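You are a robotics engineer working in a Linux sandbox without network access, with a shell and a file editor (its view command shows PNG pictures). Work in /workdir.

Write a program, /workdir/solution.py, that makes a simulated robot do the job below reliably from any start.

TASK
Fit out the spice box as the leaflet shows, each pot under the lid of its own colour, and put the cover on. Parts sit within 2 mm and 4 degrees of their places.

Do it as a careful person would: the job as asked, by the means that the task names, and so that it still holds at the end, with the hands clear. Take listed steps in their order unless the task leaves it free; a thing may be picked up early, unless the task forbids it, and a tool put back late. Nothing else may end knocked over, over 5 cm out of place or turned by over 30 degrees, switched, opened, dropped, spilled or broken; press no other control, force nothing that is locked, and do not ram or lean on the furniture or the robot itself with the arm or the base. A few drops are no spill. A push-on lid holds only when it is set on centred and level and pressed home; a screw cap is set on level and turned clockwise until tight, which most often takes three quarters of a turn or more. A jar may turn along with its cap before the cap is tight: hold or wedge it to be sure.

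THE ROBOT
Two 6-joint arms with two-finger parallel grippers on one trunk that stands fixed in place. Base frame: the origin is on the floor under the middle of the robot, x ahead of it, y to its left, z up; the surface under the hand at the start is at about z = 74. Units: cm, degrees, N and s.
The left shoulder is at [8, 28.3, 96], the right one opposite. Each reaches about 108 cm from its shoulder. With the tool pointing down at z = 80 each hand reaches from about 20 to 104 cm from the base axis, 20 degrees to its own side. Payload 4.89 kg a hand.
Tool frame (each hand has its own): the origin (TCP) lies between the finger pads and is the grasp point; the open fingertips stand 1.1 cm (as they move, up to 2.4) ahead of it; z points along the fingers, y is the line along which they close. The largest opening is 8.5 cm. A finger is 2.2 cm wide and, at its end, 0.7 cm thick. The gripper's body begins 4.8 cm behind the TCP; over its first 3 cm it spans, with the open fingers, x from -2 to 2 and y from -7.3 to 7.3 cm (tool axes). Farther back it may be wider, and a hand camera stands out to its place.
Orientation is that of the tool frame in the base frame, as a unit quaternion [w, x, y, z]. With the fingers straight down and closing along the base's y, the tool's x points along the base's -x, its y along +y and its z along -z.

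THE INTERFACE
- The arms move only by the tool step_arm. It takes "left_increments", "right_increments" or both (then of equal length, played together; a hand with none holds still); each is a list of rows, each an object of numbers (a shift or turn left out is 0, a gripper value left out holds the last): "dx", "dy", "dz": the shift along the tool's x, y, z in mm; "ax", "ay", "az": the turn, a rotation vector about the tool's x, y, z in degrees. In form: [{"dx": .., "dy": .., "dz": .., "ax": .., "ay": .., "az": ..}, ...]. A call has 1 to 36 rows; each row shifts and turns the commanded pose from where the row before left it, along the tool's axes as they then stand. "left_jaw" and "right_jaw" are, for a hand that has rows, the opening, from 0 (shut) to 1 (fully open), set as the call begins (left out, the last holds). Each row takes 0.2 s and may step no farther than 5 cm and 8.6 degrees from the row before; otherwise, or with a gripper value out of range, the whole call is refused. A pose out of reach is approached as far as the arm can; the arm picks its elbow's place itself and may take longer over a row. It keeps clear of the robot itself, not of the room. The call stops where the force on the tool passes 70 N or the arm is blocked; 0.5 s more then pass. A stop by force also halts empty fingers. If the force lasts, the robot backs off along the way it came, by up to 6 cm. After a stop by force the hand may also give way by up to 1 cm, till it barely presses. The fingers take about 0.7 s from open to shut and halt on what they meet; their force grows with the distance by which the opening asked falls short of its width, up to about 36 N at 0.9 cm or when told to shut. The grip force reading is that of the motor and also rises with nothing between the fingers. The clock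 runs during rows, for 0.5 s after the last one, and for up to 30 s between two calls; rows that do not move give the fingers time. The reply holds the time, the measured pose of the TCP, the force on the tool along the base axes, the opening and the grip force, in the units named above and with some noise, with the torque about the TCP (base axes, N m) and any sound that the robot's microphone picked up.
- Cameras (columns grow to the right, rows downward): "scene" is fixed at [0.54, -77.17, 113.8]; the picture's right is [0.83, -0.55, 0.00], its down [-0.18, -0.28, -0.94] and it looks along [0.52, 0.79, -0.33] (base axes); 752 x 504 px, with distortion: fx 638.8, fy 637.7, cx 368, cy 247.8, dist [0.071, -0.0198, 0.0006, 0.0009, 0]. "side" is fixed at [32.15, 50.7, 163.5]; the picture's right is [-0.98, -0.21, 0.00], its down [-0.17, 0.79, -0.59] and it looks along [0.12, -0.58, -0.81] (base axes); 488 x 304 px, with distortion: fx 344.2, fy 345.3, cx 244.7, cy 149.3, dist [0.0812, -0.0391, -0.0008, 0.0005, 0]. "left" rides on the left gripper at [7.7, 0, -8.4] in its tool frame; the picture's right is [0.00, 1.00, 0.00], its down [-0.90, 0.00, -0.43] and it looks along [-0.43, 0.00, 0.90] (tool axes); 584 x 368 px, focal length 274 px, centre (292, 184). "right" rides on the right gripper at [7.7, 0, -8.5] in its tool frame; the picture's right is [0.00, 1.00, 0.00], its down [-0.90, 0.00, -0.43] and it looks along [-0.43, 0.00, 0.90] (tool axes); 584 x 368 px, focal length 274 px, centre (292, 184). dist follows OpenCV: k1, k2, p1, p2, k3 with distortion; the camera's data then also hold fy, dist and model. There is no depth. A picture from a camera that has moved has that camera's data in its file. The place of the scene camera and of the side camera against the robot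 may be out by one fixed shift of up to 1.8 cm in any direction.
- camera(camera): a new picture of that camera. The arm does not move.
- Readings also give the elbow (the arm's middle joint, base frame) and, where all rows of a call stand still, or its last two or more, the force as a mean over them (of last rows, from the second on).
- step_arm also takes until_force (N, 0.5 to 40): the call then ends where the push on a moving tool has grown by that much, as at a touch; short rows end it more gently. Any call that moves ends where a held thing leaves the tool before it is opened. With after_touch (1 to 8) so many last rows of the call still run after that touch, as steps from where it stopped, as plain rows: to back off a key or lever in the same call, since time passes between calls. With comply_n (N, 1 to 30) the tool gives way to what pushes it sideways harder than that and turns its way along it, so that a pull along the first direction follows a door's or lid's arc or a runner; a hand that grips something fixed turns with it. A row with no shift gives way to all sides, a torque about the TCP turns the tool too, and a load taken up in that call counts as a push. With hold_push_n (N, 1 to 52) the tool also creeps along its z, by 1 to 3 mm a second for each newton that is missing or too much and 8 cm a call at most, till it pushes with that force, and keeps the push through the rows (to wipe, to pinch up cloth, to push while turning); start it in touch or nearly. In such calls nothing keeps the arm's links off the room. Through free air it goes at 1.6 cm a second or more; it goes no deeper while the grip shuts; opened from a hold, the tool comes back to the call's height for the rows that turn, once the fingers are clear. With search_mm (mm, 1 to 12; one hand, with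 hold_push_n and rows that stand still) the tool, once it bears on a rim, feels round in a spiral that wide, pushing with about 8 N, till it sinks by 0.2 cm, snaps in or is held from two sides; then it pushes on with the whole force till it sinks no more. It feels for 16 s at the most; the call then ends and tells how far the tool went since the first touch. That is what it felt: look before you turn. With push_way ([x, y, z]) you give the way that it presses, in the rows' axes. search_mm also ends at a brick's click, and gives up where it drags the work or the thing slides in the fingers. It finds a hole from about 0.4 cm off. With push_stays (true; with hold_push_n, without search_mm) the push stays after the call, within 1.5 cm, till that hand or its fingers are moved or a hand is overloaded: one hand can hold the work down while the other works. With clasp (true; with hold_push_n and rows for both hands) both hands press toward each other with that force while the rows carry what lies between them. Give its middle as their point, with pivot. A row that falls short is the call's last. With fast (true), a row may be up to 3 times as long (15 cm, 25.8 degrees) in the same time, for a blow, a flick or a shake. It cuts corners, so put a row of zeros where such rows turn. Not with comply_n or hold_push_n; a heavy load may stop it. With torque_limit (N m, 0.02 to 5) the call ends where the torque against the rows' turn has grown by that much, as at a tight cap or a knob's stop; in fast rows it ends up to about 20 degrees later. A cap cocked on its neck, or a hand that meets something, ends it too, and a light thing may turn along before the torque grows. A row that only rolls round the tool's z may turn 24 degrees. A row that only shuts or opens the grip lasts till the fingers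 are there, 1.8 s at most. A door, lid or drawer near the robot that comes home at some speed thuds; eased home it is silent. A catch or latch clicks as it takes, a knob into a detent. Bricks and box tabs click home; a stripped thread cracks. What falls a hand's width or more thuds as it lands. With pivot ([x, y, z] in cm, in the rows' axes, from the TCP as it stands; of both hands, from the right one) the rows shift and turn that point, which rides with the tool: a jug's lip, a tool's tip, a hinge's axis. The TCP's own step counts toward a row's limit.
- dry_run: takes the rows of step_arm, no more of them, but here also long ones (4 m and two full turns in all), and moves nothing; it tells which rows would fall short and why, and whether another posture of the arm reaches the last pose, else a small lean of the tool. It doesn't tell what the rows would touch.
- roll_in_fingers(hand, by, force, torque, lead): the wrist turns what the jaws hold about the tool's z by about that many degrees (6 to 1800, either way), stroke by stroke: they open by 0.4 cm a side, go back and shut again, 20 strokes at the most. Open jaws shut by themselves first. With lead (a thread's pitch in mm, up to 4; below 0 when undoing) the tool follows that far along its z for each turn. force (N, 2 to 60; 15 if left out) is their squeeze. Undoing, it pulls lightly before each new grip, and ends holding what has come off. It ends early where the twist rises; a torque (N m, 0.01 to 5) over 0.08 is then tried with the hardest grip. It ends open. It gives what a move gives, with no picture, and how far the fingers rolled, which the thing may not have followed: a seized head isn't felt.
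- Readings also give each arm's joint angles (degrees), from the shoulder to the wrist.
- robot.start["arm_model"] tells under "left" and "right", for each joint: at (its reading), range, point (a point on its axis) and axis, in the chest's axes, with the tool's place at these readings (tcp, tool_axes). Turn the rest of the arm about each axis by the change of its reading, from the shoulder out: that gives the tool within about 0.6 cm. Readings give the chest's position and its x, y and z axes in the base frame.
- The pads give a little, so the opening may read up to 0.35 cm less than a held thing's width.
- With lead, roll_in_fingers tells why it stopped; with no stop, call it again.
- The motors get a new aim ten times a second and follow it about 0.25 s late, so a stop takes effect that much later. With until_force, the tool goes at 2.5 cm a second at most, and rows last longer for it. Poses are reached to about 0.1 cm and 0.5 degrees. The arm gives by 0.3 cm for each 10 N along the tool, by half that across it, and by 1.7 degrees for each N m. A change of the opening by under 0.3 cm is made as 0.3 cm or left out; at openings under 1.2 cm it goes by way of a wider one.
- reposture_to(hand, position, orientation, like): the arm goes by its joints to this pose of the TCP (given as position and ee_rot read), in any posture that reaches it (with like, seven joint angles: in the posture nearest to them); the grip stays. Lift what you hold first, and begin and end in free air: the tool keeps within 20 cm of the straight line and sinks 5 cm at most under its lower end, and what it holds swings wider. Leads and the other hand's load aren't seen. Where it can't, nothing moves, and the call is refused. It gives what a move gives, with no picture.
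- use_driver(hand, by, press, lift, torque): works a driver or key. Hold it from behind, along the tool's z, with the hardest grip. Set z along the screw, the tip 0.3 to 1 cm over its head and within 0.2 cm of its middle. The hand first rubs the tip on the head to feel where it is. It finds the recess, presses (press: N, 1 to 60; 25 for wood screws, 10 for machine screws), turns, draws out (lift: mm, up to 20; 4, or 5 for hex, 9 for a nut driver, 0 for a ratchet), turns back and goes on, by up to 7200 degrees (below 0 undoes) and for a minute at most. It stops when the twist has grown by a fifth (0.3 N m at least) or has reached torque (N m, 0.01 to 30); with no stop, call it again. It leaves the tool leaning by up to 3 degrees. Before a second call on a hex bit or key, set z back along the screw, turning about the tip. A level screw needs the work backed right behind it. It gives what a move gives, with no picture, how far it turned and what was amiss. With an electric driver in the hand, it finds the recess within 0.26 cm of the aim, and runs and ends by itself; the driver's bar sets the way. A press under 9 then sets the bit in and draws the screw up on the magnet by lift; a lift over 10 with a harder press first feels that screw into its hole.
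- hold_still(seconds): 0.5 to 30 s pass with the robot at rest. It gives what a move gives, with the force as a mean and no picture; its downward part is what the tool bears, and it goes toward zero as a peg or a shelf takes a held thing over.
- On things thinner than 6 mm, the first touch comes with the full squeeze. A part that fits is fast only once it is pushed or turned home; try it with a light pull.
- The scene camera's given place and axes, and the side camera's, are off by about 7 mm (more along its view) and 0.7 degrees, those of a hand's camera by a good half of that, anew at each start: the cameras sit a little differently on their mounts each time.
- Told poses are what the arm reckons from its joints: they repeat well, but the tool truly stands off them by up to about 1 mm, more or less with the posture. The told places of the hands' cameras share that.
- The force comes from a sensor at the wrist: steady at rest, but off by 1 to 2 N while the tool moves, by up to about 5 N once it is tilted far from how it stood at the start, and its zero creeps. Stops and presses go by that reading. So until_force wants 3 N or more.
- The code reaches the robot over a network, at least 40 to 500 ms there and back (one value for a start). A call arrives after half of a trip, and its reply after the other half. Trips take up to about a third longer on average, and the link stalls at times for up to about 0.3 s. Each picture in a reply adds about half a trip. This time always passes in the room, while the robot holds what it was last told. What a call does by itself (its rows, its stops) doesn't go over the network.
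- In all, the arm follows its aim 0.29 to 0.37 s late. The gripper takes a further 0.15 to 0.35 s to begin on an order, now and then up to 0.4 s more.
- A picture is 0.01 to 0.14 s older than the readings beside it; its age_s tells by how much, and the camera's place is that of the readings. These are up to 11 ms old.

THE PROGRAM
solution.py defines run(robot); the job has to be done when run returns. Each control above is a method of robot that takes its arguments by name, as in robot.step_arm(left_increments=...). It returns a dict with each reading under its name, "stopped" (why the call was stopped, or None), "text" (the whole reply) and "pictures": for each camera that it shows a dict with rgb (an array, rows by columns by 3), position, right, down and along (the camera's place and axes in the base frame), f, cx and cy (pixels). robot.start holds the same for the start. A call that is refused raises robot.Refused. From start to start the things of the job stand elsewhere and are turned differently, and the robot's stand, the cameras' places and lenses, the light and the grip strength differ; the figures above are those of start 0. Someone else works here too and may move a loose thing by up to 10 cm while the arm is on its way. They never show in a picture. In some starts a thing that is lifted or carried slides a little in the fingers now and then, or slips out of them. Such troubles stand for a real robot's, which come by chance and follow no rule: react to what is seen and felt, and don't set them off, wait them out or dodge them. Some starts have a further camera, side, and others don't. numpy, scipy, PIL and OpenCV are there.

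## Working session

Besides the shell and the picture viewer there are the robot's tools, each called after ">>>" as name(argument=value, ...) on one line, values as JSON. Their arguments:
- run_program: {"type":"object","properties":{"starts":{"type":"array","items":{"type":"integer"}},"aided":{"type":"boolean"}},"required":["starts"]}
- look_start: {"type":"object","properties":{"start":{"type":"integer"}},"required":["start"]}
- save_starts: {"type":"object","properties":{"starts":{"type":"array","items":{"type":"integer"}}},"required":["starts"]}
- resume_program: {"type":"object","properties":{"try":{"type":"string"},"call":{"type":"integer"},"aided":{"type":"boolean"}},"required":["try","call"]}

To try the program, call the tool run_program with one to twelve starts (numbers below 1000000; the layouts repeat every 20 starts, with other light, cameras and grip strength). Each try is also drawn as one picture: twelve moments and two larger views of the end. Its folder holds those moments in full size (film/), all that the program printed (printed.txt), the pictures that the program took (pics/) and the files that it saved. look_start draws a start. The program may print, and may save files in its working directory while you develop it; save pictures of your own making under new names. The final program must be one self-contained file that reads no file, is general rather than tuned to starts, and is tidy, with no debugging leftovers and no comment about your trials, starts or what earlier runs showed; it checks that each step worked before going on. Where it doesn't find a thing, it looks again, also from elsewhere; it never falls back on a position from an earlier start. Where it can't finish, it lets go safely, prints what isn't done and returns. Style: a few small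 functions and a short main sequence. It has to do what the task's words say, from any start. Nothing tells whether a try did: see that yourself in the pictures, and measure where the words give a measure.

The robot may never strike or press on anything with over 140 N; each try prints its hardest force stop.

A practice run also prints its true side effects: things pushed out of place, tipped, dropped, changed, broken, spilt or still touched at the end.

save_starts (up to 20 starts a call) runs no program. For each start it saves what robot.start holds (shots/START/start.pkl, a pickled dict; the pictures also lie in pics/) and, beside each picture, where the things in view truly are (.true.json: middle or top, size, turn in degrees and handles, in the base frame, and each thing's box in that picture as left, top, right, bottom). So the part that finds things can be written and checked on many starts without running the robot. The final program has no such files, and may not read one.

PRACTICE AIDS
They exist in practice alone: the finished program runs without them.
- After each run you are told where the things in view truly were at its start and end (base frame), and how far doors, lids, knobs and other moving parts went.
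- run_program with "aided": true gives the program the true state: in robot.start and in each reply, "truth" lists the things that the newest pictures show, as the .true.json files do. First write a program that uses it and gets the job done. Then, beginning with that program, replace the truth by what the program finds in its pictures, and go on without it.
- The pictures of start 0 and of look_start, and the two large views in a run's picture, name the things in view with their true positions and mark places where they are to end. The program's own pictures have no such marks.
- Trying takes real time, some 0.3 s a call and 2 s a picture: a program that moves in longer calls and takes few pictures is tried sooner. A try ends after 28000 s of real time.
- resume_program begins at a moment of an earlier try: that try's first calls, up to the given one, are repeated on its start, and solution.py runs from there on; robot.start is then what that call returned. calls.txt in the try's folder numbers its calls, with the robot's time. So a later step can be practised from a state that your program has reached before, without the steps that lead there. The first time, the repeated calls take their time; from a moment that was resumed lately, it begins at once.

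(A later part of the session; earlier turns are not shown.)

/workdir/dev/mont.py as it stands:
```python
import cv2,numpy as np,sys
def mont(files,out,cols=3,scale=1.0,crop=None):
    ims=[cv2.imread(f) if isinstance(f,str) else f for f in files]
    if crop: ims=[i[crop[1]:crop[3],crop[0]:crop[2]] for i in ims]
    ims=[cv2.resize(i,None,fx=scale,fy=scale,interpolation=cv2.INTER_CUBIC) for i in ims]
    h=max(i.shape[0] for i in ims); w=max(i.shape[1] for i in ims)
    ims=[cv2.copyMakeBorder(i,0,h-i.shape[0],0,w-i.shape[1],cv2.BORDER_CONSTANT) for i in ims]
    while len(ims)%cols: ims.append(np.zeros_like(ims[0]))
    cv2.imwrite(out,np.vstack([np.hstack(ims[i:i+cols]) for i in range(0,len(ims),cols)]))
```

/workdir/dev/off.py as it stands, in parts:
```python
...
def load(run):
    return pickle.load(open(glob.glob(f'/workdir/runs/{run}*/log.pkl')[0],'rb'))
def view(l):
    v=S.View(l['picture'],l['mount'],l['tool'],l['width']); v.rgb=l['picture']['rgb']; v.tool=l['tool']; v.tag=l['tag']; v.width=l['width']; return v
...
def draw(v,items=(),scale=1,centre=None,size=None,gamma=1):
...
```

```bash
cd /workdir/dev; sed -n 330,800p main.py; cat dbg.py off.py build.sh
```

```text
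        return raised(self.aim, TRAVEL_HEIGHT), raised(goal, TRAVEL_HEIGHT), goal

    def park(self):
        rest = frame(45, 52 * self.sign, 105) @ DOWN
        if apart(self.aim, rest) > 3:
            self.move(raised(self.aim, 95), rest)

    def look(self, viewpoint=None):
        if viewpoint is not None:
            self.move(*self.over(viewpoint), opening=8.5)
        return View(self.robot.camera(camera=self.side)["pictures"][self.side], self.mount, self.pose, self.width)

    def look_at(self, T, distance, yaw, pitch=0, farthest=np.inf):
        viewpoint = frame(az=yaw) @ frame(ay=pitch) @ DOWN
        viewpoint[:3, 3] = T[:3, 3] + [0, 0, 2] - viewpoint[:3, :3] @ (LENS + distance * GAZE)
        viewpoint[0, 3] = min(viewpoint[0, 3], farthest)
        return self.look(viewpoint)

    def carry(self, *poses, **options):
        self.go(*(T @ inv(self.hold) for T in poses), **options)

    def centre_on(self, T):
        """Take out the arm's own small miss, so that the carried part stands right over T."""
        for _ in range(6):
            miss = (T - self.pose @ self.hold)[:2, 3]
            if norm(miss) < 0.055:
                break
            self.go(frame(*0.6 * miss) @ self.aim, still=0)
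        note('  centred', _, miss.round(2))  #D

    def let_go(self):
        self.move(opening=self.width + 0.9, still=5)
        self.part = self.hold = None
        self.move(raised(frame(z=3) @ self.aim, TRAVEL_HEIGHT), stride=2)


def hand_points(width):
    """Points on the outside of fingers, gripper body, wrist and camera, in the tool frame."""
    tip = tip_reach(width)
    slabs = [(1.1, width / 2 + 0.8, tip), (1.1, width / 2 + 1.5, tip - 3), (2, 7.3, -4.8), (4, 7.3, -9), (5.5, 5.5, -14), (6, 6, -22)]
    points = [(i * x, j * y, z) for x, y, z in slabs for i in (-1, 0, 1) for j in (-1, 1)]
    return np.array(points + [(10, y, -7) for y in (-4, 0, 4)])


def gaps(points, parts):
    """Least distance of the points from each of the parts."""
    return [np.maximum(norm(local[:, :2], axis=1) - radius, local[:, 2] - height).min()
            for part in parts for local in [transform(inv(part.pose), points)] for radius, height in part.kind.bodies]


# ---------------------------------------------------------------- the job

class Job:
    def __init__(self, robot):
        self.right, self.left = self.arms = Arm(robot, "right"), Arm(robot, "left")
        self.arm = self.right  # the one at work; the other is parked
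        self.board = None  # middle of the felt board
        self.base, self.loose, self.fitted = None, [], {}
        self.surveys = 0

    def use(self, arm):
        (self.left if arm is self.right else self.right).park()
        self.arm = arm
        return arm

    def calibrate(self, arm):
        """Find the empty base, and from several views of it how the camera sits on the hand."""
        for x, y in ((55, 8), (45, -5), (65, 15), (55, 8)):
            arm.mount = np.eye(4)
            overview = self.use(arm).look(frame(x, y * arm.sign, 113, ay=10) @ DOWN)
            base, support = search([overview], "base", (63, 0), (28, 24), 6)[0]
            note('overview', fmt(base), support)  #D
            if support < 0.6:
                continue
            views = [arm.look_at(base, 28, 0, 10)]
            base, _ = search(views, "base", base[:2, 3], (5, 5), 4)[0]
            views[0].pose = frame(z=BOARD_TOP - base[2, 3]) @ views[0].pose
            base = frame(*base[:2, 3], BOARD_TOP, az=heading(base))
            for distance, yaw, pitch in ((19, 0, 10), (20, 0, -15), (22, 40, -5), (22, 80, -5), (22, -80, -5)):
                arm.mount = inv(views[0].told) @ views[0].pose
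                views.append(arm.look_at(base, distance, yaw * arm.sign, pitch))
                base, support = refine(views, EMPTY_BASE, base, (1, 1, 0.3, 0.3, 0.3, 5) + (0.5,) * 6, (8, 6, 4, 3, 2, 1.5))
            note('calibrated', fmt(base), support, fmt(inv(views[0].told) @ views[0].pose))  #D
            if support > 0.72:
                arm.mount, arm.base, self.base = inv(views[0].told) @ views[0].pose, base, Part("base", base)
                self.board = base[:2, 3] - (2, 0)
                return
        raise Mishap("the box's base was not found")

    def survey(self):
        """List the loose parts. Each hand looks over its half of the board, each time from other places."""
        swing = (0, 25, -25)[self.surveys % 3]
        self.surveys += 1
        found = []
        for arm in self.arms:
            self.use(arm)
            stands = ((-11, 10, 0), (6, 10, 0), (6, 32, 0), (-11, 32, 0), (-6, 22, 65), (-6, 22, -65))
            views = [arm.look(frame(*self.board + (x, y * arm.sign), 96.5, az=yaw + swing) @ DOWN) for x, y, yaw in stands]
            for name, most in (("base", 3), ("plate", 3), ("cover", 3), ("pot", 9), ("lid", 14)):
                reach, centre = ((14, 14), self.base.pose[:2, 3]) if name == "base" else ((24, 28), self.board + (0, 24 * arm.sign))
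                found += [(support, Part(name, T), views) for T, support in search(views, name, centre, reach, most)]
        parts = []
        for support, part, views in sorted(found, key=lambda f: -f[0]):
            wanted = 1 if part.name == "base" else len(self.to_do(part.name))
            room = all(apart(part.pose, other.pose) > 0.8 * (part.kind.bodies[0][0] + other.kind.bodies[0][0]) for other in parts)
            if support > 0.35 and room and sum(other.name == part.name for other in parts) < wanted:
                part.tint = None if part.kind.paint is None else tint(views, part)
                parts.append(part)
                note(' found', part.name, fmt(part.pose), support, part.tint)  #D
        self.base = next((part for part in parts if part.name == "base" and apart(part.pose, self.base.pose) > 0.4), self.base)
        self.loose = [part for part in parts if part.name != "base"]

    def to_do(self, name):
        return [colour for other, colour in STEPS if other == name and (name, colour) not in self.fitted]

    def choose(self, name, colour):
        """The loose part of this kind and colour, if there is one."""
        parts, colours = [part for part in self.loose if part.name == name], self.to_do(name)
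        if not parts or colour is None:
            return next(iter(parts), None)
        cost = np.array([[norm(part.tint - TINTS[c]) ** 2 for part in parts] for c in colours])
        return {colours[i]: parts[j] for i, j in zip(*linear_sum_assignment(cost))}.get(colour)

    def inspect(self, arm, part):
        """Measure a part from two sides, close by."""
        swing = (0, 20, -20)[self.surveys % 3]
        views = [arm.look_at(part.pose, 21, yaw + swing, farthest=self.board[0] + 17) for yaw in (-35, 35)]
        T, support = locate(views, part.kind.edges, part.pose, (0.3, 0.3, 0.3, 6, 6, 3), part.pose @ frame(z=part.kind.edges[0, 2]))
        note(' inspect', fmt(T), support, 'moved', fmt(inv(part.pose) @ T))  #D
        if support < 0.45:
            raise Mishap(f"the {part.name} is not where it was")
        part.pose = T
        if part.kind.paint is not None and apart(T, self.base.pose) > 7:
            part.tint = tint(views, part)

    def sits(self, part, colour):
        """Whether the part lies in its place, and down on its seat all round."""
        seat = self.base.pose @ frame(*WELLS.get(colour, (0, 0)), part.kind.seat)
        points = part.kind.edges[:40 if colour else 64, :3]
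        moved = transform(inv(seat) @ part.pose, points)
        rise = moved[:, 2] - points[:, 2]
        if apart(seat, part.pose) < 3: note(' sits', moved[:, :2].mean(0), rise.min(), rise.max())  #D
        return norm(moved[:, :2].mean(0)) < 0.25 and -0.6 < rise.max() < 0.6 * part.kind.depth

    def grasp(self, arm, part):
        """The tool pose on the part that keeps best clear of the other parts, the board and the leaflet."""
        kind, choices = part.kind, []
        others = [other for other in (self.base, *self.loose, *self.fitted.values()) if other is not part]
        for yaw in range(-90, 91, 15):
            for pitch in (0, -10, 10, -20, 20):
                tips = frame(z=kind.tip + 1.1 * abs(np.sin(np.radians(pitch))), az=yaw - heading(part.pose)) @ frame(ay=pitch)
                tool = part.pose @ tips @ frame(z=tip_reach(kind.grip)) @ DOWN
                points = transform(tool, hand_points(kind.grip + 2.5))
                leaflet = (self.board[0] + 17.7 - points[:, 0]) * 0.89 + (points[:, 2] - 74) * 0.45
                room = np.array([points[:, 2].min() - 74, leaflet.min(), *gaps(points, others)])
                choices.append(((np.clip(1.2 - room, 0, None) ** 2).sum() + 0.001 * abs(yaw) + 0.03 * abs(pitch), tool))
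        for cost, tool in sorted(choices, key=lambda choice: choice[0])[:30]:
            if arm.reaches(tool @ frame(z=-5), tool):
                note(' grasp', cost, fmt(inv(part.pose) @ tool @ DOWN))  #D
                return tool
            note(' unreachable', cost, fmt(inv(part.pose) @ tool @ DOWN))  #D
        raise Mishap(f"the {part.name} is out of reach")

    def pick(self, arm, part):
        kind, tool = part.kind, self.grasp(arm, part)
        arm.go(*arm.over(tool @ frame(z=-5)), opening=kind.grip + 2.5)
        T, support = refine([arm.look()], kind.edges, part.pose, (0.2, 0.2, 0.03, 0.5, 0.5, 2))
        note(' pre', fmt(inv(part.pose) @ T), support)  #D
        if support < 0.4 or apart(T, part.pose) > 0.4:
            raise Mishap(f"the {part.name} has been moved")
        part.pose = T
        arm.go(tool, stride=0.5, until_force=8)
        arm.move(opening=0, still=6)
        note(' grip', arm.width, arm.reply[arm.side + '_gripper_force'], arm.reply[arm.side + '_wrist_force'])  #D
        if abs(arm.width - kind.grip) > 0.35:
            raise Mishap(f"the fingers missed the {part.name}")
        arm.part, arm.hold = part, inv(arm.pose) @ part.pose
        arm.carry(frame(z=3) @ part.pose, frame(*part.pose[:2, 3], CARRY_HEIGHT, az=heading(part.pose)), stride=1.5)

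    def check_hold(self, arm):
        """Measure how the carried part sits in the fingers. Gives the view, with that part masked."""
        view, kind = arm.look(), arm.part.kind
        pads = arm.pose @ frame(z=tip_reach(kind.grip) - 0.6)
        T, support = locate([view], kind.edges, arm.pose @ arm.hold, (0.25, 0.06, 0.3, 1, 8, 4), pads, (0.02, 0.1, 0.1, 0.5, 2, 3))
        note(' hold', fmt(inv(pads) @ T @ inv(arm.pose @ arm.hold) @ pads), support, arm.width)  #D
        if support < 0.4 or abs(arm.width - kind.grip) > 0.5:
            raise Mishap(f"the {arm.part.name} has slipped")
        arm.hold = inv(arm.pose) @ T
        view.hide(transform(T, np.vstack([kind.edges[:, :3] * (1.03, 1.03, level) for level in (0, 1)])))
        return view

    def place_of(self, arm, colour):
        """Pose of the carried part in its seat, turned so that the fingers have room there."""
        x, y = WELLS.get(colour, (0, 0))
        turn = -heading(inv(arm.hold))
        turn = turn + 45 * np.sign(x * y) * (arm.part.name == "pot") if colour else 90 * round(turn / 90)
        return arm.base @ frame(x, y, arm.part.kind.seat, az=turn)

    def insert(self, arm, colour):
        """Lower the carried part gently into its place; where it catches, measure anew and try a little aside."""
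        kind = arm.part.kind
        if apart(arm.base, self.base.pose) > 0.5:
            arm.base = self.base.pose
        for aside in ((0, 0), (0, 0), (0.1, 0), (0, 0.1), (-0.1, 0), (0, -0.1), (0.13, 0.13), (-0.13, -0.13), (0.13, -0.13), (-0.13, 0.13)):
            stand = raised(self.place_of(arm, colour), CARRY_HEIGHT) @ inv(arm.hold)
            arm.go(raised(arm.aim, stand[2, 3]), frame(az=heading(stand)) @ frame(3.5) @ frame(az=-heading(stand)) @ stand, stride=3)
            base, support = locate([self.check_hold(arm)], SHOULDER, arm.base, (0.3, 0.3, 0.01, 0.01, 0.01, 2))
            note(' base', fmt(inv(arm.base) @ base), support)  #D
            if support < 0.55:
                raise Mishap("the base is not where it was")
            arm.base = self.base.pose = base
            seat = frame(*aside) @ self.place_of(arm, colour)
            arm.carry(raised(seat, CARRY_HEIGHT), frame(z=kind.depth + 1.5) @ seat, stride=2)
            if arm.move(frame(z=-1.25) @ arm.aim, stride=0.25, until_force=5):
                arm.centre_on(seat)
                arm.move(frame(z=-kind.depth - 0.6) @ arm.aim, stride=0.1, until_force=5)
            note('  down', aside, fmt(inv(seat) @ arm.pose @ arm.hold), (arm.reply['stopped'] or '')[:70])  #D
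            if abs((arm.pose @ arm.hold - seat)[2, 3]) < 0.4 * kind.depth and arm.width > kind.grip - 0.5:
                arm.part.pose = seat
                return arm.let_go()
        raise Mishap(f"the {arm.part.name} does not go in")

    def set_down(self, arm):
        """Put the carried part on the nearest free spot of the board."""
        here, radius = arm.pose @ arm.hold, arm.part.kind.bodies[0][0]
        others = [part for part in (self.base, *self.loose) if part is not arm.part]
        spots = [frame(*self.board + (x, y * arm.sign), BOARD_TOP, az=heading(here))
                 for x in np.arange(radius - 14, 14 - radius) for y in np.arange(-10, 35 - radius)]
        spot = max(spots, key=lambda T: min(radius + 5, *gaps(T[None, :3, 3], others)) - 0.03 * apart(T, here))
        arm.move(*(T @ inv(arm.hold) for T in (raised(here, CARRY_HEIGHT), raised(spot, CARRY_HEIGHT), frame(z=3) @ spot)), stride=2)
        arm.move(frame(z=-4.5) @ arm.aim, stride=0.2, until_force=5)

    def free_hands(self):
        for arm in self.arms:
            if arm.part and arm.width > 0.5:
                self.set_down(arm)
            if arm.width < 8:
                arm.let_go()

    def fit(self, name, colour):
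        """Bring one part to its place, until it is seen to sit there. After a mishap, look over the board again."""
        for _ in range(10):
            try:
                note('STEP', name, colour)  #D
                part = self.choose(name, colour)
                if part is None:  # not on the board, so perhaps in the box
                    part = Part(name, self.base.pose @ frame(*WELLS.get(colour, (0, 0)), KINDS[name].seat), np.array(TINTS.get(colour)))
                    self.loose.append(part)
                if apart(part.pose, self.base.pose) > 7:
                    self.use(self.left if part.pose[1, 3] > self.board[1] else self.right)
                self.inspect(self.arm, part)
                if self.sits(part, colour):
                    self.loose.remove(part)
                    self.fitted[name, colour] = part
                    return
                if self.choose(name, colour) is part:
                    self.pick(self.arm, part)
                    self.insert(self.arm, colour)
            except Mishap as mishap:
                print(f"{mishap}; looking again")
                note('MISHAP', mishap)  #D
                self.free_hands()
                self.survey()
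        raise Mishap(f"the {name} could not be fitted")


def run(robot):
    job = Job(robot)
    try:
        for arm in job.arms:
            job.calibrate(arm)
        job.survey()
        for name, colour in STEPS:
            job.fit(name, colour)
        print("The spice box is fitted out and covered.")
    except (Mishap, robot.Refused) as reason:
        left = [f"{colour or ''} {name}".strip() for name, colour in STEPS if (name, colour) not in job.fitted]
        print(f"Stopped: {reason}. Not done: {', '.join(left)}.")
    job.free_hands()
    for arm in job.arms:
        arm.park()


import pickle as _pk, traceback as _tb, sys as _sys
LOG, NOTES, NOW = [], [], [0]
def fmt(T): return '[' + ' '.join(f'{x:.2f}' for x in unframe(T)) + ']'
def note(*a):
    NOTES.append(f'{NOW[0]:6.1f} p{len(LOG)-1:03d} ' + ' '.join(f'{x:.2f}' if isinstance(x, (float, np.floating)) else str(np.round(x, 2)) if isinstance(x, np.ndarray) else str(x) for x in a))
_vinit = View.__init__
def _vi(self, picture, mount, tool, width):
    _vinit(self, picture, mount, tool, width)
    LOG.append(dict(picture={k: picture[k] for k in ('rgb', 'f', 'cx', 'cy', 'position', 'right', 'down', 'along')}, mount=mount, tool=tool, width=width, t=NOW[0], tag='/'.join(_sys._getframe(i).f_code.co_name for i in (3, 4, 5))))
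View.__init__ = _vi
_look = Arm.look
def _lk(self, *a, **k):
    v = _look(self, *a, **k); LOG[-1].update(side=self.side, hold=self.hold, base=self.base, part=self.part and self.part.name); return v
Arm.look = _lk
_move = Arm.move
def _mv(self, *a, **k):
    r = _move(self, *a, **k); NOW[0] = self.reply['time_s']
    extra = [f'{k}: {v}' for k, v in self.reply.items() if ('sound' in k or 'hear' in k or 'micro' in k) and v]
    if extra: note('SOUND', extra)
    if self.reply['stopped'] and 'as much as was asked' not in self.reply['stopped']: note('STOPPED', self.reply['stopped'], self.width, fmt(self.pose))
    return r
Arm.move = _mv
_run = run
def run(robot):
    try: _run(robot)
    except BaseException: note(_tb.format_exc()); raise
    finally:
        _pk.dump(LOG, open('log.pkl', 'wb')); open('notes.txt', 'w').write('\n'.join(NOTES) + '\n')
import pickle,json,glob,numpy as np,cv2,time
from mont import mont
import lib as S
np.set_printoptions(precision=2,suppress=True,linewidth=200)
inv=np.linalg.inv
def load(run):
    return pickle.load(open(glob.glob(f'/workdir/runs/{run}*/log.pkl')[0],'rb'))
def view(l):
    v=S.View(l['picture'],l['mount'],l['tool'],l['width']); v.rgb=l['picture']['rgb']; v.tool=l['tool']; v.tag=l['tag']; v.width=l['width']; return v
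def truth(s):
    th={}
    for f in glob.glob(f'/workdir/shots/{s%20}/pics/*.true.json'):
        for t in json.load(open(f))['things']: th[t['name']]=t
    return th
def fmt(T): return '[' + ' '.join(f'{x:.2f}' for x in S.unframe(T)) + ']'
def draw(v,items=(),scale=1,centre=None,size=None,gamma=1):
    rgb=v.rgb if gamma==1 else (255*(v.rgb/255.)**gamma).astype(np.uint8)
    o=np.zeros(2)
    if centre is not None:
        c=np.round(centre if len(centre)==2 else v.project(np.array([centre]))[0]).astype(int); o=c-size//2
        rgb=cv2.warpAffine(rgb,np.float32([[1,0,-o[0]],[0,1,-o[1]]]),(size,size))
    im=cv2.resize(rgb[...,::-1],None,fx=scale,fy=scale,interpolation=cv2.INTER_CUBIC)
    for (shape,T),col in zip(items,[(0,0,255),(0,255,0),(255,128,0),(255,0,255)]*9):
        p,n,seen=S.outline(v,shape,T)
        for q in p[seen]: cv2.circle(im,tuple(((q-o+.5)*scale*8-4).astype(int).tolist()),8+scale,col,-1,cv2.LINE_AA,3)
    return im
#!/bin/bash
cd /workdir/dev
if [ "$1" = final ]; then grep -v '#D$' main.py > ../solution.py; else cat main.py dbg.py > ../solution.py; fi
cp ../solution.py lib.py; [ "$1" = final ] || true
grep -v '#D$' main.py > lib.py; python3 -c "import lib" && wc -l lib.py
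```

```bash
cd /workdir; ls runs; ls runs/008_start28; sed -n 140,175p runs/008_start28/calls.txt | cut -c1-260; grep -n "" runs/008_start28/notes.txt | sed -n 40,140p | cut -c1-200
```

```text
002_start3
003_start0
004_start1
005_start1
006_start20
006_start21
006_start22
006_start23
006_start24
006_start25
006_start26
006_start27
006_start28
006_start29
007_start20
008_start22
008_start27
008_start28
008_start33
calls.txt
film
film.png
log.pkl
notes.txt
pics
printed.txt
solution.py
140 267.8 s step_arm
141 269.7 s step_arm
142 269.9 s camera
143 272.9 s step_arm
144 273.1 s camera
145 277.5 s step_arm
146 280.8 s step_arm
147 281.0 s camera
148 284.0 s step_arm
149 284.2 s camera
150 284.8 s dry_run
151 287.5 s step_arm
152 287.7 s camera
153 290.9 s step_arm
154 293.6 s step_arm
155 295.9 s step_arm
156 298.4 s step_arm
157 304.1 s step_arm
158 306.3 s step_arm
159 308.4 s step_arm
160 312.1 s step_arm
161 315.3 s step_arm
162 315.6 s camera
163 317.8 s step_arm
164 318.0 s camera
165 320.4 s step_arm
166 320.6 s camera
167 322.9 s step_arm
168 323.1 s camera
169 326.1 s step_arm
170 326.4 s camera
171 331.0 s step_arm
172 331.2 s camera
173 351.6 s step_arm
174 354.8 s step_arm
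175 355.1 s camera
40: 186.3 p033  unreachable 0.07 [-0.00 0.00 4.99 0.00 -0.00 75.17]
41: 186.3 p033  unreachable 0.09 [-0.00 0.00 4.99 -0.00 -0.00 -89.83]
42: 186.3 p033  unreachable 0.09 [-0.00 0.00 4.99 -0.00 0.00 90.17]
43: 186.3 p033  unreachable 0.30 [-0.38 -0.00 5.15 0.02 -10.00 0.17]
44: 186.3 p033  grasp 0.30 [0.38 0.00 5.15 -0.02 10.00 0.17]
45: 193.1 p034  pre [-0.01 -0.02 -0.00 0.02 0.01 -0.00] 0.97
46: 199.0 p034  grip 4.32 40.40 [0.1, 0.7, -0.7]
47: 205.2 p035  hold [-0.01 -0.06 -0.00 0.09 -0.16 0.98] 0.59 4.32
48: 205.2 p035  base [-0.07 0.06 -0.00 -0.00 -0.00 -0.04] 1.00
49: 212.1 p035   centred 2 [ 0.   -0.01]
50: 216.9 p035   down (0, 0) [0.01 -0.04 0.01 -0.17 0.20 -0.01] stopped in row 20 (right hand): the force on the tool changed by as mu
51: 221.1 p035 STEP pot red
52: 226.9 p037  inspect [51.47 3.26 75.38 0.74 0.91 42.77] 0.72 moved [0.01 0.09 -0.04 0.95 0.73 0.00]
53: 226.9 p037  sits [0.03 0.06] -0.09 0.00
54: 226.9 p037 STEP pot green
55: 233.6 p039  inspect [44.84 -18.25 75.02 0.16 0.05 -0.00] 0.75 moved [0.04 -0.09 0.01 -1.29 -0.81 -0.00]
56: 233.6 p039  grasp 0.00 [0.00 0.00 4.99 0.00 0.00 0.00]
57: 237.0 p040  pre [-0.01 0.01 -0.01 -0.03 0.03 0.00] 0.70
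58: 243.1 p040  grip 4.32 40.00 [0.1, -0.2, 3.0]
59: 247.6 p041  hold [-0.01 -0.04 0.01 -0.12 -0.24 0.02] 0.63 4.32
60: 247.6 p041  base [0.17 0.03 -0.00 0.00 0.00 0.07] 1.00
61: 258.7 p041   centred 5 [-0.01 -0.07]
62: 263.7 p041   down (0, 0) [-0.05 -0.02 0.01 0.10 0.24 0.12] stopped in row 21 (right hand): the force on the tool changed by as mu
63: 267.8 p041 STEP pot green
64: 272.9 p043  inspect [51.51 -2.91 75.40 0.11 1.51 -46.06] 0.69 moved [-0.13 -0.02 -0.00 -0.64 1.35 -0.00]
65: 272.9 p043  sits [-0.    0.04] -0.06 0.05
66: 272.9 p043 STEP pot blue
67: 284.0 p045  inspect [31.08 16.07 74.82 0.01 -0.27 -0.00] 0.88 moved [0.11 -0.10 -0.02 -0.33 -0.82 -0.00]
68: 284.0 p045  grasp 0.00 [-0.00 0.00 4.99 -0.00 0.00 0.00]
69: 287.5 p046  pre [0.01 0.01 -0.01 -0.04 0.14 -0.00] 0.65
70: 293.6 p046  grip 4.40 40.30 [0.3, 0.7, 0.7]
71: 293.6 p046 SHORT left [31.16 16.03 87.77 -0.18 179.79 -0.13] [-0.   0.   0.2  0.  -0.1  0. ] stopped in row 7 (left hand): the held thing left the tool; the commanded pose is now the measured one
72: 295.9 p046 STOPPED stopped in row 7 (left hand): the held thing left the tool; the commanded pose is now the measured one 3.04 [31.17 16.04 87.60 -0.18 179.66 -0.18]
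73: 295.9 p046 MISHAP the left hand was held up: stopped in row 7 (left hand): the held thing left the tool; the commanded pose is now the measured one
74: 370.4 p058  found base [48.34 0.07 74.86 0.02 -0.10 -0.34] 0.91 None
75: 370.4 p058  found lid [35.01 3.50 74.72 0.67 -1.01 0.00] 0.89 [ 0.03 -0.11]
76: 370.4 p058  found pot [61.52 4.71 74.92 0.12 0.55 -0.00] 0.84 [ 0.02 -0.07]
77: 370.4 p058  found lid [31.53 27.67 74.84 2.04 -0.20 0.00] 0.76 [ 0.45 -0.25]
78: 370.4 p058  found lid [31.43 -32.99 74.89 -3.02 -2.85 -0.00] 0.67 [-0.15 -0.33]
79: 370.4 p058  found lid [43.23 -36.57 74.87 -2.84 -3.12 -0.00] 0.56 [-0.03  0.18]
80: 370.4 p058  found cover [58.78 -21.45 74.80 0.20 1.30 -18.03] 0.53 None
81: 370.4 p058 STEP pot blue
82: 392.8 p060  inspect [44.89 -3.06 73.80 -0.17 0.24 -0.98] 0.30 moved [-0.52 -0.17 -1.60 -0.33 0.33 -0.17]
83: 392.8 p060 MISHAP the pot is not where it was
84: 457.6 p072  found base [48.35 0.04 74.72 -0.25 -0.09 0.39] 0.88 None
85: 457.6 p072  found lid [31.49 27.68 74.73 0.83 0.53 -0.00] 0.86 [ 0.43 -0.23]
86: 457.6 p072  found pot [61.65 4.62 74.79 0.33 -0.53 -0.00] 0.82 [ 0.04 -0.09]
87: 457.6 p072  found lid [34.97 3.50 74.73 0.75 1.04 -0.00] 0.80 [ 0.03 -0.12]
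88: 457.6 p072  found lid [31.52 -33.10 74.72 -2.43 -5.79 0.00] 0.67 [-0.15 -0.35]
89: 457.6 p072  found lid [43.14 -36.58 74.82 -4.31 -0.01 -0.00] 0.59 [-0.03  0.18]
90: 457.6 p072  found cover [58.96 -21.51 74.93 0.21 -0.63 -18.21] 0.53 None
91: 457.6 p072 STEP pot blue
92: 481.9 p074  inspect [44.50 -4.01 74.74 -7.26 1.73 -0.77] 0.39 moved [-0.89 -1.12 -0.65 -7.42 1.76 0.04]
93: 481.9 p074 MISHAP the pot is not where it was
94: 545.6 p086  found lid [35.30 3.64 74.83 2.94 -1.46 0.00] 0.90 [ 0.03 -0.1 ]
95: 545.6 p086  found lid [31.54 27.66 74.74 0.64 -1.74 -0.00] 0.89 [ 0.42 -0.24]
96: 545.6 p086  found base [48.38 -0.04 74.69 -0.14 -0.19 -0.34] 0.85 None
97: 545.6 p086  found pot [61.64 4.64 74.88 -0.02 -0.63 -0.00] 0.74 [ 0.03 -0.08]
98: 545.6 p086  found lid [31.53 -33.03 74.73 -1.47 -6.45 0.00] 0.66 [-0.14 -0.34]
99: 545.6 p086  found cover [58.89 -21.40 74.77 0.69 0.79 -18.06] 0.55 None
100: 545.6 p086  found lid [43.27 -36.48 74.72 2.72 -5.84 0.00] 0.53 [-0.04  0.19]
101: 545.6 p086 STEP pot blue
102: 568.6 p088  inspect [44.54 -3.98 74.68 -4.13 6.02 -5.06] 0.32 moved [-0.86 -1.10 -0.71 -4.33 6.07 -4.25]
103: 568.6 p088 MISHAP the pot is not where it was
104: 631.9 p100  found base [48.32 0.08 74.89 -0.05 0.42 -0.48] 0.86 None
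105: 631.9 p100  found pot [61.53 4.72 74.88 0.05 0.67 -0.00] 0.84 [ 0.02 -0.08]
106: 631.9 p100  found lid [35.04 3.49 74.77 -0.35 -3.90 -0.00] 0.82 [ 0.03 -0.11]
107: 631.9 p100  found lid [31.48 27.70 74.77 2.19 0.92 0.00] 0.69 [ 0.45 -0.24]
108: 631.9 p100  found lid [31.45 -33.00 74.87 -2.33 -4.00 0.00] 0.65 [-0.15 -0.34]
109: 631.9 p100  found lid [43.21 -36.58 74.89 -3.00 -3.26 -0.00] 0.57 [-0.05  0.18]
110: 631.9 p100  found cover [58.79 -21.43 74.78 0.30 1.29 -18.19] 0.54 None
111: 631.9 p100 STEP pot blue
112: 654.4 p102  inspect [44.80 -3.15 73.82 -2.18 0.32 -1.11] 0.32 moved [-0.61 -0.26 -1.57 -2.33 0.39 -0.30]
113: 654.4 p102 MISHAP the pot is not where it was
114: 717.2 p114  found base [48.38 0.03 74.74 -0.02 -0.69 0.01] 0.92 None
115: 717.2 p114  found lid [31.50 27.66 74.78 0.52 0.58 0.00] 0.89 [ 0.44 -0.23]
116: 717.2 p114  found pot [61.62 4.63 74.82 0.17 -0.42 -0.00] 0.87 [ 0.04 -0.07]
117: 717.2 p114  found lid [34.99 3.52 74.77 0.39 0.52 -0.00] 0.82 [ 0.03 -0.12]
118: 717.2 p114  found lid [31.51 -33.11 74.72 -2.64 -5.84 -0.00] 0.67 [-0.15 -0.34]
119: 717.2 p114  found lid [43.13 -36.58 74.84 -3.41 0.52 -0.00] 0.60 [-0.04  0.18]
120: 717.2 p114  found cover [58.94 -21.53 74.94 0.15 -0.50 -18.20] 0.55 None
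121: 717.2 p114 STEP pot blue
122: 740.0 p116  inspect [44.44 -4.05 74.48 -11.77 6.31 -2.32] 0.29 moved [-0.95 -1.17 -0.91 -11.96 6.31 -1.51]
123: 740.0 p116 MISHAP the pot is not where it was
124: 802.5 p128  found lid [35.29 3.65 74.81 3.16 -0.34 0.00] 0.92 [ 0.03 -0.1 ]
125: 802.5 p128  found lid [31.53 27.66 74.73 0.21 -1.65 -0.00] 0.88 [ 0.42 -0.25]
126: 802.5 p128  found base [48.37 -0.04 74.67 -0.03 -0.11 -0.35] 0.83 None
127: 802.5 p128  found pot [61.61 4.66 74.85 0.36 -0.45 0.00] 0.81 [ 0.02 -0.08]
128: 802.5 p128  found lid [31.53 -33.00 74.82 -1.68 -7.16 -0.00] 0.66 [-0.15 -0.34]
129: 802.5 p128  found lid [43.18 -36.58 74.89 -3.28 -3.84 0.00] 0.55 [-0.04  0.18]
130: 802.5 p128  found cover [58.90 -21.40 74.74 0.55 0.71 -18.03] 0.53 None
131: 802.5 p128 STEP pot blue
132: 825.3 p130  inspect [44.59 -4.07 74.68 -5.08 4.68 -5.22] 0.30 moved [-0.81 -1.18 -0.71 -5.26 4.72 -4.42]
133: 825.3 p130 MISHAP the pot is not where it was
134: 889.5 p142  found lid [35.02 3.51 74.80 -0.45 -3.69 -0.00] 0.90 [ 0.02 -0.12]
135: 889.5 p142  found pot [61.49 4.71 74.92 0.01 0.68 0.00] 0.86 [ 0.02 -0.06]
136: 889.5 p142  found base [48.30 0.09 74.90 -0.07 0.46 -0.47] 0.83 None
137: 889.5 p142  found lid [31.50 27.68 74.87 1.58 1.18 -7.11] 0.80 [ 0.46 -0.25]
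138: 889.5 p142  found lid [31.43 -33.00 74.90 -2.79 -3.33 -0.00] 0.67 [-0.15 -0.33]
139: 889.5 p142  found lid [43.21 -36.57 74.91 -3.39 -2.60 -0.00] 0.58 [-0.04  0.17]
140: 889.5 p142  found cover [58.77 -21.46 74.87 0.18 1.18 -17.88] 0.56 None
```

```bash
cd /workdir; cat runs/008_start22/notes.txt | cut -c1-170; cat runs/008_start22/printed.txt
```

```text
   3.7 p000 overview [53.68 4.89 76.07 0.07 -0.03 0.33] 1.00
  24.5 p006 calibrated [53.64 5.08 74.98 0.16 -0.16 -0.30] 0.85 [0.23 -0.23 0.67 0.10 -0.23 0.58]
  33.0 p007 overview [53.81 4.82 74.69 -0.00 -0.01 0.28] 1.00
  53.5 p013 calibrated [53.61 5.08 74.94 -0.00 -0.12 -0.07] 0.87 [0.35 0.14 -0.59 0.30 -0.11 0.44]
 120.2 p025  found base [53.56 5.08 74.86 -0.00 0.14 -0.09] 0.98 None
 120.2 p025  found plate [63.52 35.78 74.98 0.18 -0.01 -40.09] 0.94 None
 120.2 p025  found lid [59.02 22.25 74.84 -1.13 -1.40 -0.00] 0.91 [ 0.57 -0.32]
 120.2 p025  found lid [50.30 34.59 74.91 -0.16 0.21 -0.00] 0.90 [ 0.13 -0.18]
 120.2 p025  found pot [42.39 14.80 74.96 0.12 -0.07 -0.00] 0.88 [-0.    0.22]
 120.2 p025  found lid [50.99 -21.10 74.96 -1.07 -4.36 -0.00] 0.84 [-0.11 -0.39]
 120.2 p025  found pot [59.70 -11.23 75.08 0.33 0.74 0.00] 0.82 [ 0.01 -0.1 ]
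 120.2 p025  found pot [38.87 -4.19 75.09 0.92 -0.31 0.00] 0.80 [ 0.56 -0.27]
 120.2 p025  found cover [65.23 -28.26 74.71 3.43 3.77 -0.37] 0.79 None
 120.2 p025  found pot [67.58 1.56 74.93 1.09 27.26 4.30] 0.68 [-0.07 -0.48]
 120.2 p025  found lid [43.17 -32.22 74.25 30.03 6.73 0.01] 0.47 [0.01 0.08]
 120.2 p025 STEP plate None
 144.8 p027  inspect [63.52 35.78 75.02 0.06 0.29 -40.08] 1.00 moved [-0.01 0.00 0.05 -0.22 0.24 0.00]
 144.8 p027  grasp 0.00 [0.00 0.00 3.70 -0.00 0.00 40.08]
 148.6 p028  pre [-0.02 -0.03 -0.00 -0.08 -0.04 0.00] 0.99
 154.9 p028  grip 1.39 39.10 [0.4, 0.0, 0.7]
 160.7 p029  hold [-0.02 -0.09 -0.02 0.05 -1.82 -0.21] 0.58 1.39
 160.7 p029  base [-0.00 0.03 0.00 0.00 0.00 0.01] 1.00
 166.7 p029   centred 1 [0.03 0.04]
 170.9 p029   down (0, 0) [-0.08 -0.04 0.13 -0.21 -0.06 -0.07] stopped in row 17 (left hand): the force on the tool changed by as muc
 175.0 p029 STEP plate None
 181.1 p031  inspect [53.58 5.06 76.67 0.12 -0.56 -0.56] 0.75 moved [-0.03 -0.05 0.03 0.12 -0.44 -0.50]
 181.1 p031  sits [-0.03 -0.05] -0.02 0.09
 181.1 p031 STEP pot red
 193.2 p033  inspect [38.74 -4.30 75.01 0.29 -0.13 0.00] 0.81 moved [-0.12 -0.11 -0.07 -0.63 0.18 0.00]
 193.2 p033  grasp 0.00 [0.00 0.00 4.99 0.00 -0.00 -0.00]
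 197.1 p034  pre [0.01 -0.03 -0.00 0.03 0.27 0.00] 0.69
 203.5 p034  grip 4.35 38.50 [0.0, 0.2, 0.3]
 209.2 p035  hold [0.00 -0.09 0.01 0.12 -0.38 -0.25] 0.63 4.35
 209.2 p035  base [-0.05 0.04 -0.00 -0.00 -0.00 0.04] 1.00
 216.3 p035   centred 2 [-0.03  0.02]
 221.5 p035   down (0, 0) [0.00 -0.02 -0.02 -0.19 0.12 -0.43] stopped in row 22 (right hand): the force on the tool changed by as mu
 225.8 p035 STEP pot red
 232.0 p037  inspect [56.58 8.19 75.48 0.93 1.23 45.22] 0.76 moved [-0.10 0.08 0.03 1.30 0.99 0.00]
 232.0 p037  sits [-0.01 -0.03] -0.04 0.09
 232.0 p037 STEP pot green
 239.1 p039  inspect [67.70 1.66 75.03 1.14 25.44 4.28] 0.82 moved [0.07 0.09 0.14 -0.02 -1.82 0.00]
 239.1 p039  grasp 0.61 [-0.75 0.05 5.24 -0.68 -19.99 -3.85]
 242.9 p040  pre [0.00 0.00 -0.03 0.12 -0.03 -0.00] 0.94
 249.2 p040  grip 4.40 38.50 [-0.4, 0.3, 0.3]
 253.9 p041  hold [-0.01 0.10 0.12 -0.02 -0.30 0.14] 0.82 4.40
 253.9 p041  base [0.06 0.02 -0.00 0.00 0.00 -0.10] 0.92
 261.1 p041   centred 2 [ 0.01 -0.04]
 266.4 p041   down (0, 0) [0.01 -0.01 -0.04 -0.04 0.38 0.37] stopped in row 22 (right hand): the force on the tool changed by as mu
 270.6 p041 STEP pot green
 276.1 p043  inspect [56.72 2.05 75.44 -0.30 -0.49 -41.97] 0.70 moved [-0.03 0.02 0.00 -0.34 -0.54 -0.00]
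 276.1 p043  sits [-0.02  0.08] -0.02 0.03
 276.1 p043 STEP pot blue
 288.0 p045  inspect [42.36 14.78 75.06 0.13 0.26 0.00] 0.90 moved [-0.03 -0.02 0.10 0.01 0.33 0.00]
 288.0 p045  grasp 0.00 [-0.00 0.00 4.99 0.00 0.00 -0.00]
 291.7 p046  pre [-0.01 0.01 -0.01 -0.03 0.03 0.00] 0.70
 298.0 p046  grip 4.35 38.20 [-0.2, 0.0, 1.1]
 303.4 p047  hold [0.01 -0.06 0.03 -0.00 -4.17 -0.19] 0.66 4.35
 303.4 p047  base [-0.01 -0.01 0.00 0.00 0.00 0.06] 1.00
 308.3 p047   centred 0 [0.04 0.01]
 310.4 p047   down (0, 0) [0.05 0.04 1.41 0.27 0.08 -0.05] stopped in row 6 (left hand): the force on the tool changed by as much
 312.5 p048  hold [-0.13 -0.04 0.05 0.28 3.96 6.58] 0.66 4.35
 312.5 p048  base [-0.01 -0.01 0.00 0.00 0.00 -0.02] 1.00
 317.6 p048   centred 0 [-0.02  0.04]
 322.8 p048   down (0, 0) [-0.06 -0.02 0.02 0.05 0.10 0.04] stopped in row 22 (left hand): the force on the tool changed by as muc
 327.0 p048 STEP pot blue
 333.2 p050  inspect [50.43 1.96 75.42 -0.09 -0.08 38.38] 0.60 moved [-0.07 0.01 0.05 -0.04 0.04 0.00]
 333.2 p050  sits [-0.06 -0.03] 0.04 0.05
 333.2 p050 STEP pot white
 345.3 p052  inspect [59.69 -11.23 75.08 -0.04 0.55 0.00] 0.88 moved [-0.01 0.00 0.00 -0.37 -0.19 0.00]
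 345.3 p052  grasp 0.00 [-0.00 0.00 4.99 0.00 -0.00 -0.00]
 349.1 p053  pre [-0.00 -0.00 -0.01 0.00 0.04 0.00] 0.92
 355.6 p053  grip 4.35 37.80 [0.1, -0.4, 0.4]
 360.7 p054  hold [0.00 0.19 0.06 -0.13 -0.33 -0.43] 0.50 4.35
 360.7 p054  base [-0.00 -0.08 -0.00 -0.00 0.00 -0.02] 1.00
 369.1 p054   centred 3 [-0.04  0.02]
 374.3 p054   down (0, 0) [0.03 0.01 -0.02 0.25 0.15 0.25] stopped in row 22 (right hand): the force on the tool changed by as mu
 378.6 p054 STEP pot white
 384.0 p056  inspect [50.49 8.26 75.49 0.06 1.89 -44.83] 0.73 moved [-0.12 0.00 0.06 -0.88 1.73 -0.00]
 384.0 p056  sits [0.05 0.04] -0.02 0.13
 384.0 p056 STEP lid red
 396.1 p058  inspect [59.00 22.30 74.97 0.61 0.16 0.01] 0.91 moved [-0.01 0.05 0.13 1.74 1.56 0.00]
 396.1 p058  grasp 0.00 [0.00 0.00 3.65 0.00 -0.00 -0.01]
 399.9 p059  pre [0.03 -0.01 -0.01 -0.03 0.05 0.00] 0.92
 406.3 p059  grip 1.36 38.80 [-0.6, -0.2, 0.6]
 411.1 p060  hold [-0.01 0.13 -0.09 -0.02 -0.16 0.15] 0.90 1.36
 411.1 p060  base [0.03 0.01 0.00 -0.00 0.00 -0.13] 0.78
 418.0 p060   centred 2 [-0.04  0.03]
 421.1 p060   down (0, 0) [-0.00 0.03 0.07 0.14 0.05 0.38] stopped in row 12 (left hand): the force on the tool changed by as muc
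 425.2 p060 STEP lid red
 430.8 p062  inspect [56.69 8.23 78.89 0.98 1.63 -0.52] 0.69 moved [-0.04 0.04 -0.08 0.98 1.75 0.00]
 430.8 p062  sits [-0.01  0.03] -0.16 -0.00
 430.8 p062 STEP lid green
 441.9 p064  inspect [50.91 -21.10 75.06 0.99 -0.39 0.04] 0.82 moved [-0.07 0.00 0.10 2.05 3.97 -0.00]
 441.9 p064  grasp 0.00 [0.00 0.00 3.65 0.00 0.00 -0.04]
 445.6 p065  pre [0.04 -0.01 -0.01 -0.01 0.20 -0.00] 0.83
 452.0 p065  grip 1.36 38.70 [0.2, -0.2, 0.6]
 457.5 p066  hold [0.00 -0.00 0.02 0.00 0.01 -0.14] 0.82 1.36
 457.5 p066  base [0.02 0.08 0.00 0.00 -0.00 0.04] 0.96
 466.5 p066   centred 4 [-0.01 -0.04]
 469.8 p066   down (0, 0) [0.02 0.04 0.04 -0.22 0.12 -0.00] stopped in row 12 (right hand): the force on the tool changed by as mu
 473.8 p066 STEP lid green
 479.4 p068  inspect [56.78 2.05 79.04 1.15 -0.18 0.18] 0.63 moved [0.05 0.04 0.03 0.99 -0.02 0.00]
 479.4 p068  sits [0.05 0.03] -0.01 0.06
 479.4 p068 STEP lid blue
 487.0 p070  inspect [43.27 -32.55 74.61 22.71 -0.39 -1.46] 0.79 moved [0.05 -0.10 0.49 -7.27 -7.28 0.00]
 487.0 p070  grasp 0.07 [-0.00 0.00 3.65 0.00 0.00 76.46]
 490.6 p071  pre [-0.02 0.10 0.00 0.01 0.03 0.00] 0.92
 497.0 p071  grip 1.39 38.60 [-1.3, -0.7, -0.7]
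 503.4 p072  hold [-0.01 0.03 -0.07 -0.00 0.84 0.08] 0.79 1.39
 503.4 p072  base [-0.00 -0.02 -0.00 -0.00 -0.00 0.10] 1.00
 510.2 p072   centred 2 [ 0.03 -0.03]
 513.5 p072   down (0, 0) [-0.06 -0.02 -0.10 0.19 -0.12 0.02] stopped in row 12 (right hand): the force on the tool changed by as mu
 517.5 p072 STEP lid blue
 523.2 p074  inspect [50.64 2.09 79.10 7.81 -7.14 -76.64] 0.58 moved [-0.04 0.11 0.11 9.59 -0.81 0.01]
 523.2 p074  sits [-0.05  0.04] -0.27 0.46
 523.2 p074  grasp 0.28 [0.00 0.00 3.65 -0.00 -0.00 76.78]
 526.9 p075  pre [0.04 0.03 -0.00 -0.02 -0.01 -0.00] 0.50
 533.2 p075  grip 1.39 38.70 [0.5, 0.0, 0.8]
 536.9 p076  hold [-0.00 0.01 -0.03 0.01 0.32 0.03] 0.83 1.39
 536.9 p076  base [0.00 -0.03 -0.00 -0.00 -0.00 -0.01] 1.00
 541.5 p076   centred 0 [-0.04  0.  ]
 544.1 p076   down (0, 0) [-0.01 0.06 0.40 -0.33 0.08 -0.20] stopped in row 8 (right hand): the force on the tool changed by as muc
 546.0 p077  hold [0.00 0.00 -0.01 0.01 0.10 -0.04] 0.68 1.39
 546.0 p077  base [-0.02 0.01 -0.00 -0.00 0.00 0.04] 1.00
 550.5 p077   centred 0 [-0.03  0.03]
 553.6 p077   down (0, 0) [-0.01 0.05 0.15 0.32 -0.19 0.22] stopped in row 11 (right hand): the force on the tool changed by as mu
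 557.6 p077 STEP lid blue
 563.2 p079  inspect [50.66 2.01 79.03 5.65 -6.47 -76.83] 0.53 moved [0.02 0.14 0.04 7.63 -1.56 -0.01]
 563.2 p079  sits [0.02 0.01] -0.27 0.33
 563.2 p079 STEP lid white
 574.0 p081  inspect [50.25 34.57 74.95 0.62 2.43 -0.00] 0.95 moved [-0.05 -0.02 0.04 0.79 2.22 0.00]
 574.0 p081  grasp 0.00 [0.00 0.00 3.65 -0.00 -0.00 0.02]
 577.8 p082  pre [0.02 0.03 -0.01 -0.05 0.08 0.00] 0.96
 584.2 p082  grip 1.39 38.50 [-0.2, -0.5, 1.0]
 589.6 p083  hold [-0.14 0.00 0.15 -0.05 -0.42 -1.74] 1.00 1.39
 589.6 p083  base [0.01 -0.01 -0.00 0.00 0.00 0.15] 1.00
 596.5 p083   centred 2 [-0.    0.03]
 600.1 p083   down (0, 0) [0.05 0.01 -0.15 0.06 0.25 -0.01] 
 604.1 p083 STEP lid white
 609.7 p085  inspect [50.34 8.18 78.89 0.98 5.06 1.63] 0.79 moved [-0.19 -0.01 -0.07 1.06 5.16 0.00]
 609.7 p085  sits [-0.11 -0.03] -0.28 0.13
 609.7 p085 STEP cover None
 620.4 p087  inspect [65.28 -28.23 74.76 3.40 3.82 -0.52] 0.91 moved [0.05 0.04 0.05 -0.03 0.05 -0.15]
 620.4 p087  grasp 0.00 [-0.00 0.00 7.38 -0.00 0.00 0.63]
 624.0 p088  pre [-0.02 0.01 -0.01 0.18 0.12 0.13] 0.88
 630.4 p088  grip 2.16 38.60 [-0.8, 0.9, 0.6]
 636.1 p089  hold [-0.01 -0.08 -0.00 0.05 -0.08 0.16] 0.97 2.16
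 636.1 p089  base [0.00 0.02 0.00 0.00 0.00 0.04] 1.00
 643.3 p089   centred 2 [-0.02 -0.05]
 646.5 p089   down (0, 0) [0.01 -0.03 -0.03 -0.05 0.22 -0.13] stopped in row 12 (right hand): the force on the tool changed by as mu
 650.4 p089 STEP cover None
 656.0 p091  inspect [53.66 5.13 77.27 0.02 0.02 -0.12] 0.91 moved [0.02 0.01 -0.05 -0.14 0.18 0.06]
 656.0 p091  sits [0.03 0.02] -0.08 -0.02
The spice box is fitted out and covered.
```

```bash
cd /workdir/dev; cat mont.py; python3 - <<'E'
from off import *
L=load('008_start28')
print([(i,l['side'],l['tag']) for i,l in enumerate(L[46:60],46)])
ims=[draw(view(L[i]),[],1) for i in range(53,59)]
cv2.imwrite('/workdir/pics/a.png',np.vstack([np.hstack(ims[0:2]),np.hstack(ims[2:4]),np.hstack(ims[4:6])]))
import pickle
s=pickle.load(open('/workdir/shots/0/start.pkl','rb'))
for j in s['arm_model']['left']['joints'] if 'joints' in s['arm_model']['left'] else s['arm_model']['left'].items(): print(j)
E
```

```text
import cv2,numpy as np,sys
def mont(files,out,cols=3,scale=1.0,crop=None):
    ims=[cv2.imread(f) if isinstance(f,str) else f for f in files]
    if crop: ims=[i[crop[1]:crop[3],crop[0]:crop[2]] for i in ims]
    ims=[cv2.resize(i,None,fx=scale,fy=scale,interpolation=cv2.INTER_CUBIC) for i in ims]
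    h=max(i.shape[0] for i in ims); w=max(i.shape[1] for i in ims)
    ims=[cv2.copyMakeBorder(i,0,h-i.shape[0],0,w-i.shape[1],cv2.BORDER_CONSTANT) for i in ims]
    while len(ims)%cols: ims.append(np.zeros_like(ims[0]))
    cv2.imwrite(out,np.vstack([np.hstack(ims[i:i+cols]) for i in range(0,len(ims),cols)]))
[(46, 'left', '_lk/pick/fit'), (47, 'right', '_lk/survey/fit'), (48, 'right', '_lk/survey/fit'), (49, 'right', '_lk/survey/fit'), (50, 'right', '_lk/survey/fit'), (51, 'right', '_lk/survey/fit'), (52, 'right', '_lk/survey/fit'), (53, 'left', '_lk/survey/fit'), (54, 'left', '_lk/survey/fit'), (55, 'left', '_lk/survey/fit'), (56, 'left', '_lk/survey/fit'), (57, 'left', '_lk/survey/fit'), (58, 'left', '_lk/survey/fit'), (59, 'left', '_lk/look_at/inspect')]
('at', [-8.46, 14.35, 0.0, 96.45, 111.02, 89.84, -8.07])
('range', [[-170.0, 170.0], [-95.0, 112.0], [0.0, 0.0], [2.0, 164.0], [-66.0, 273.0], [-170.0, 170.0], [-175.0, 175.0]])
('point', [[6.0, 42.0, 0.0], [8.03, 28.35, 0.0], [8.03, 28.35, 0.0], [16.52, 42.86, 41.17], [52.77, 48.25, 27.25], [54.64, 35.69, 27.25], [64.57, 37.14, 17.29]])
('axis', [[0.0, 0.0, -1.0], [-0.1472, 0.9891, 0.0], [0.0, 0.0, 0.0], [-0.1472, 0.9891, 0.0], [0.1472, -0.9891, 0.0], [0.9891, 0.1472, 0.0038], [-0.0042, 0.0023, 1.0]])
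('slides', [False, False, False, False, False, False, False])
('tcp', [64.63, 37.1, 3.08])
('tool_axes', [[-1.0, -0.0068, -0.0042], [-0.0068, 1.0, -0.0023], [0.0042, -0.0023, -1.0]])
```

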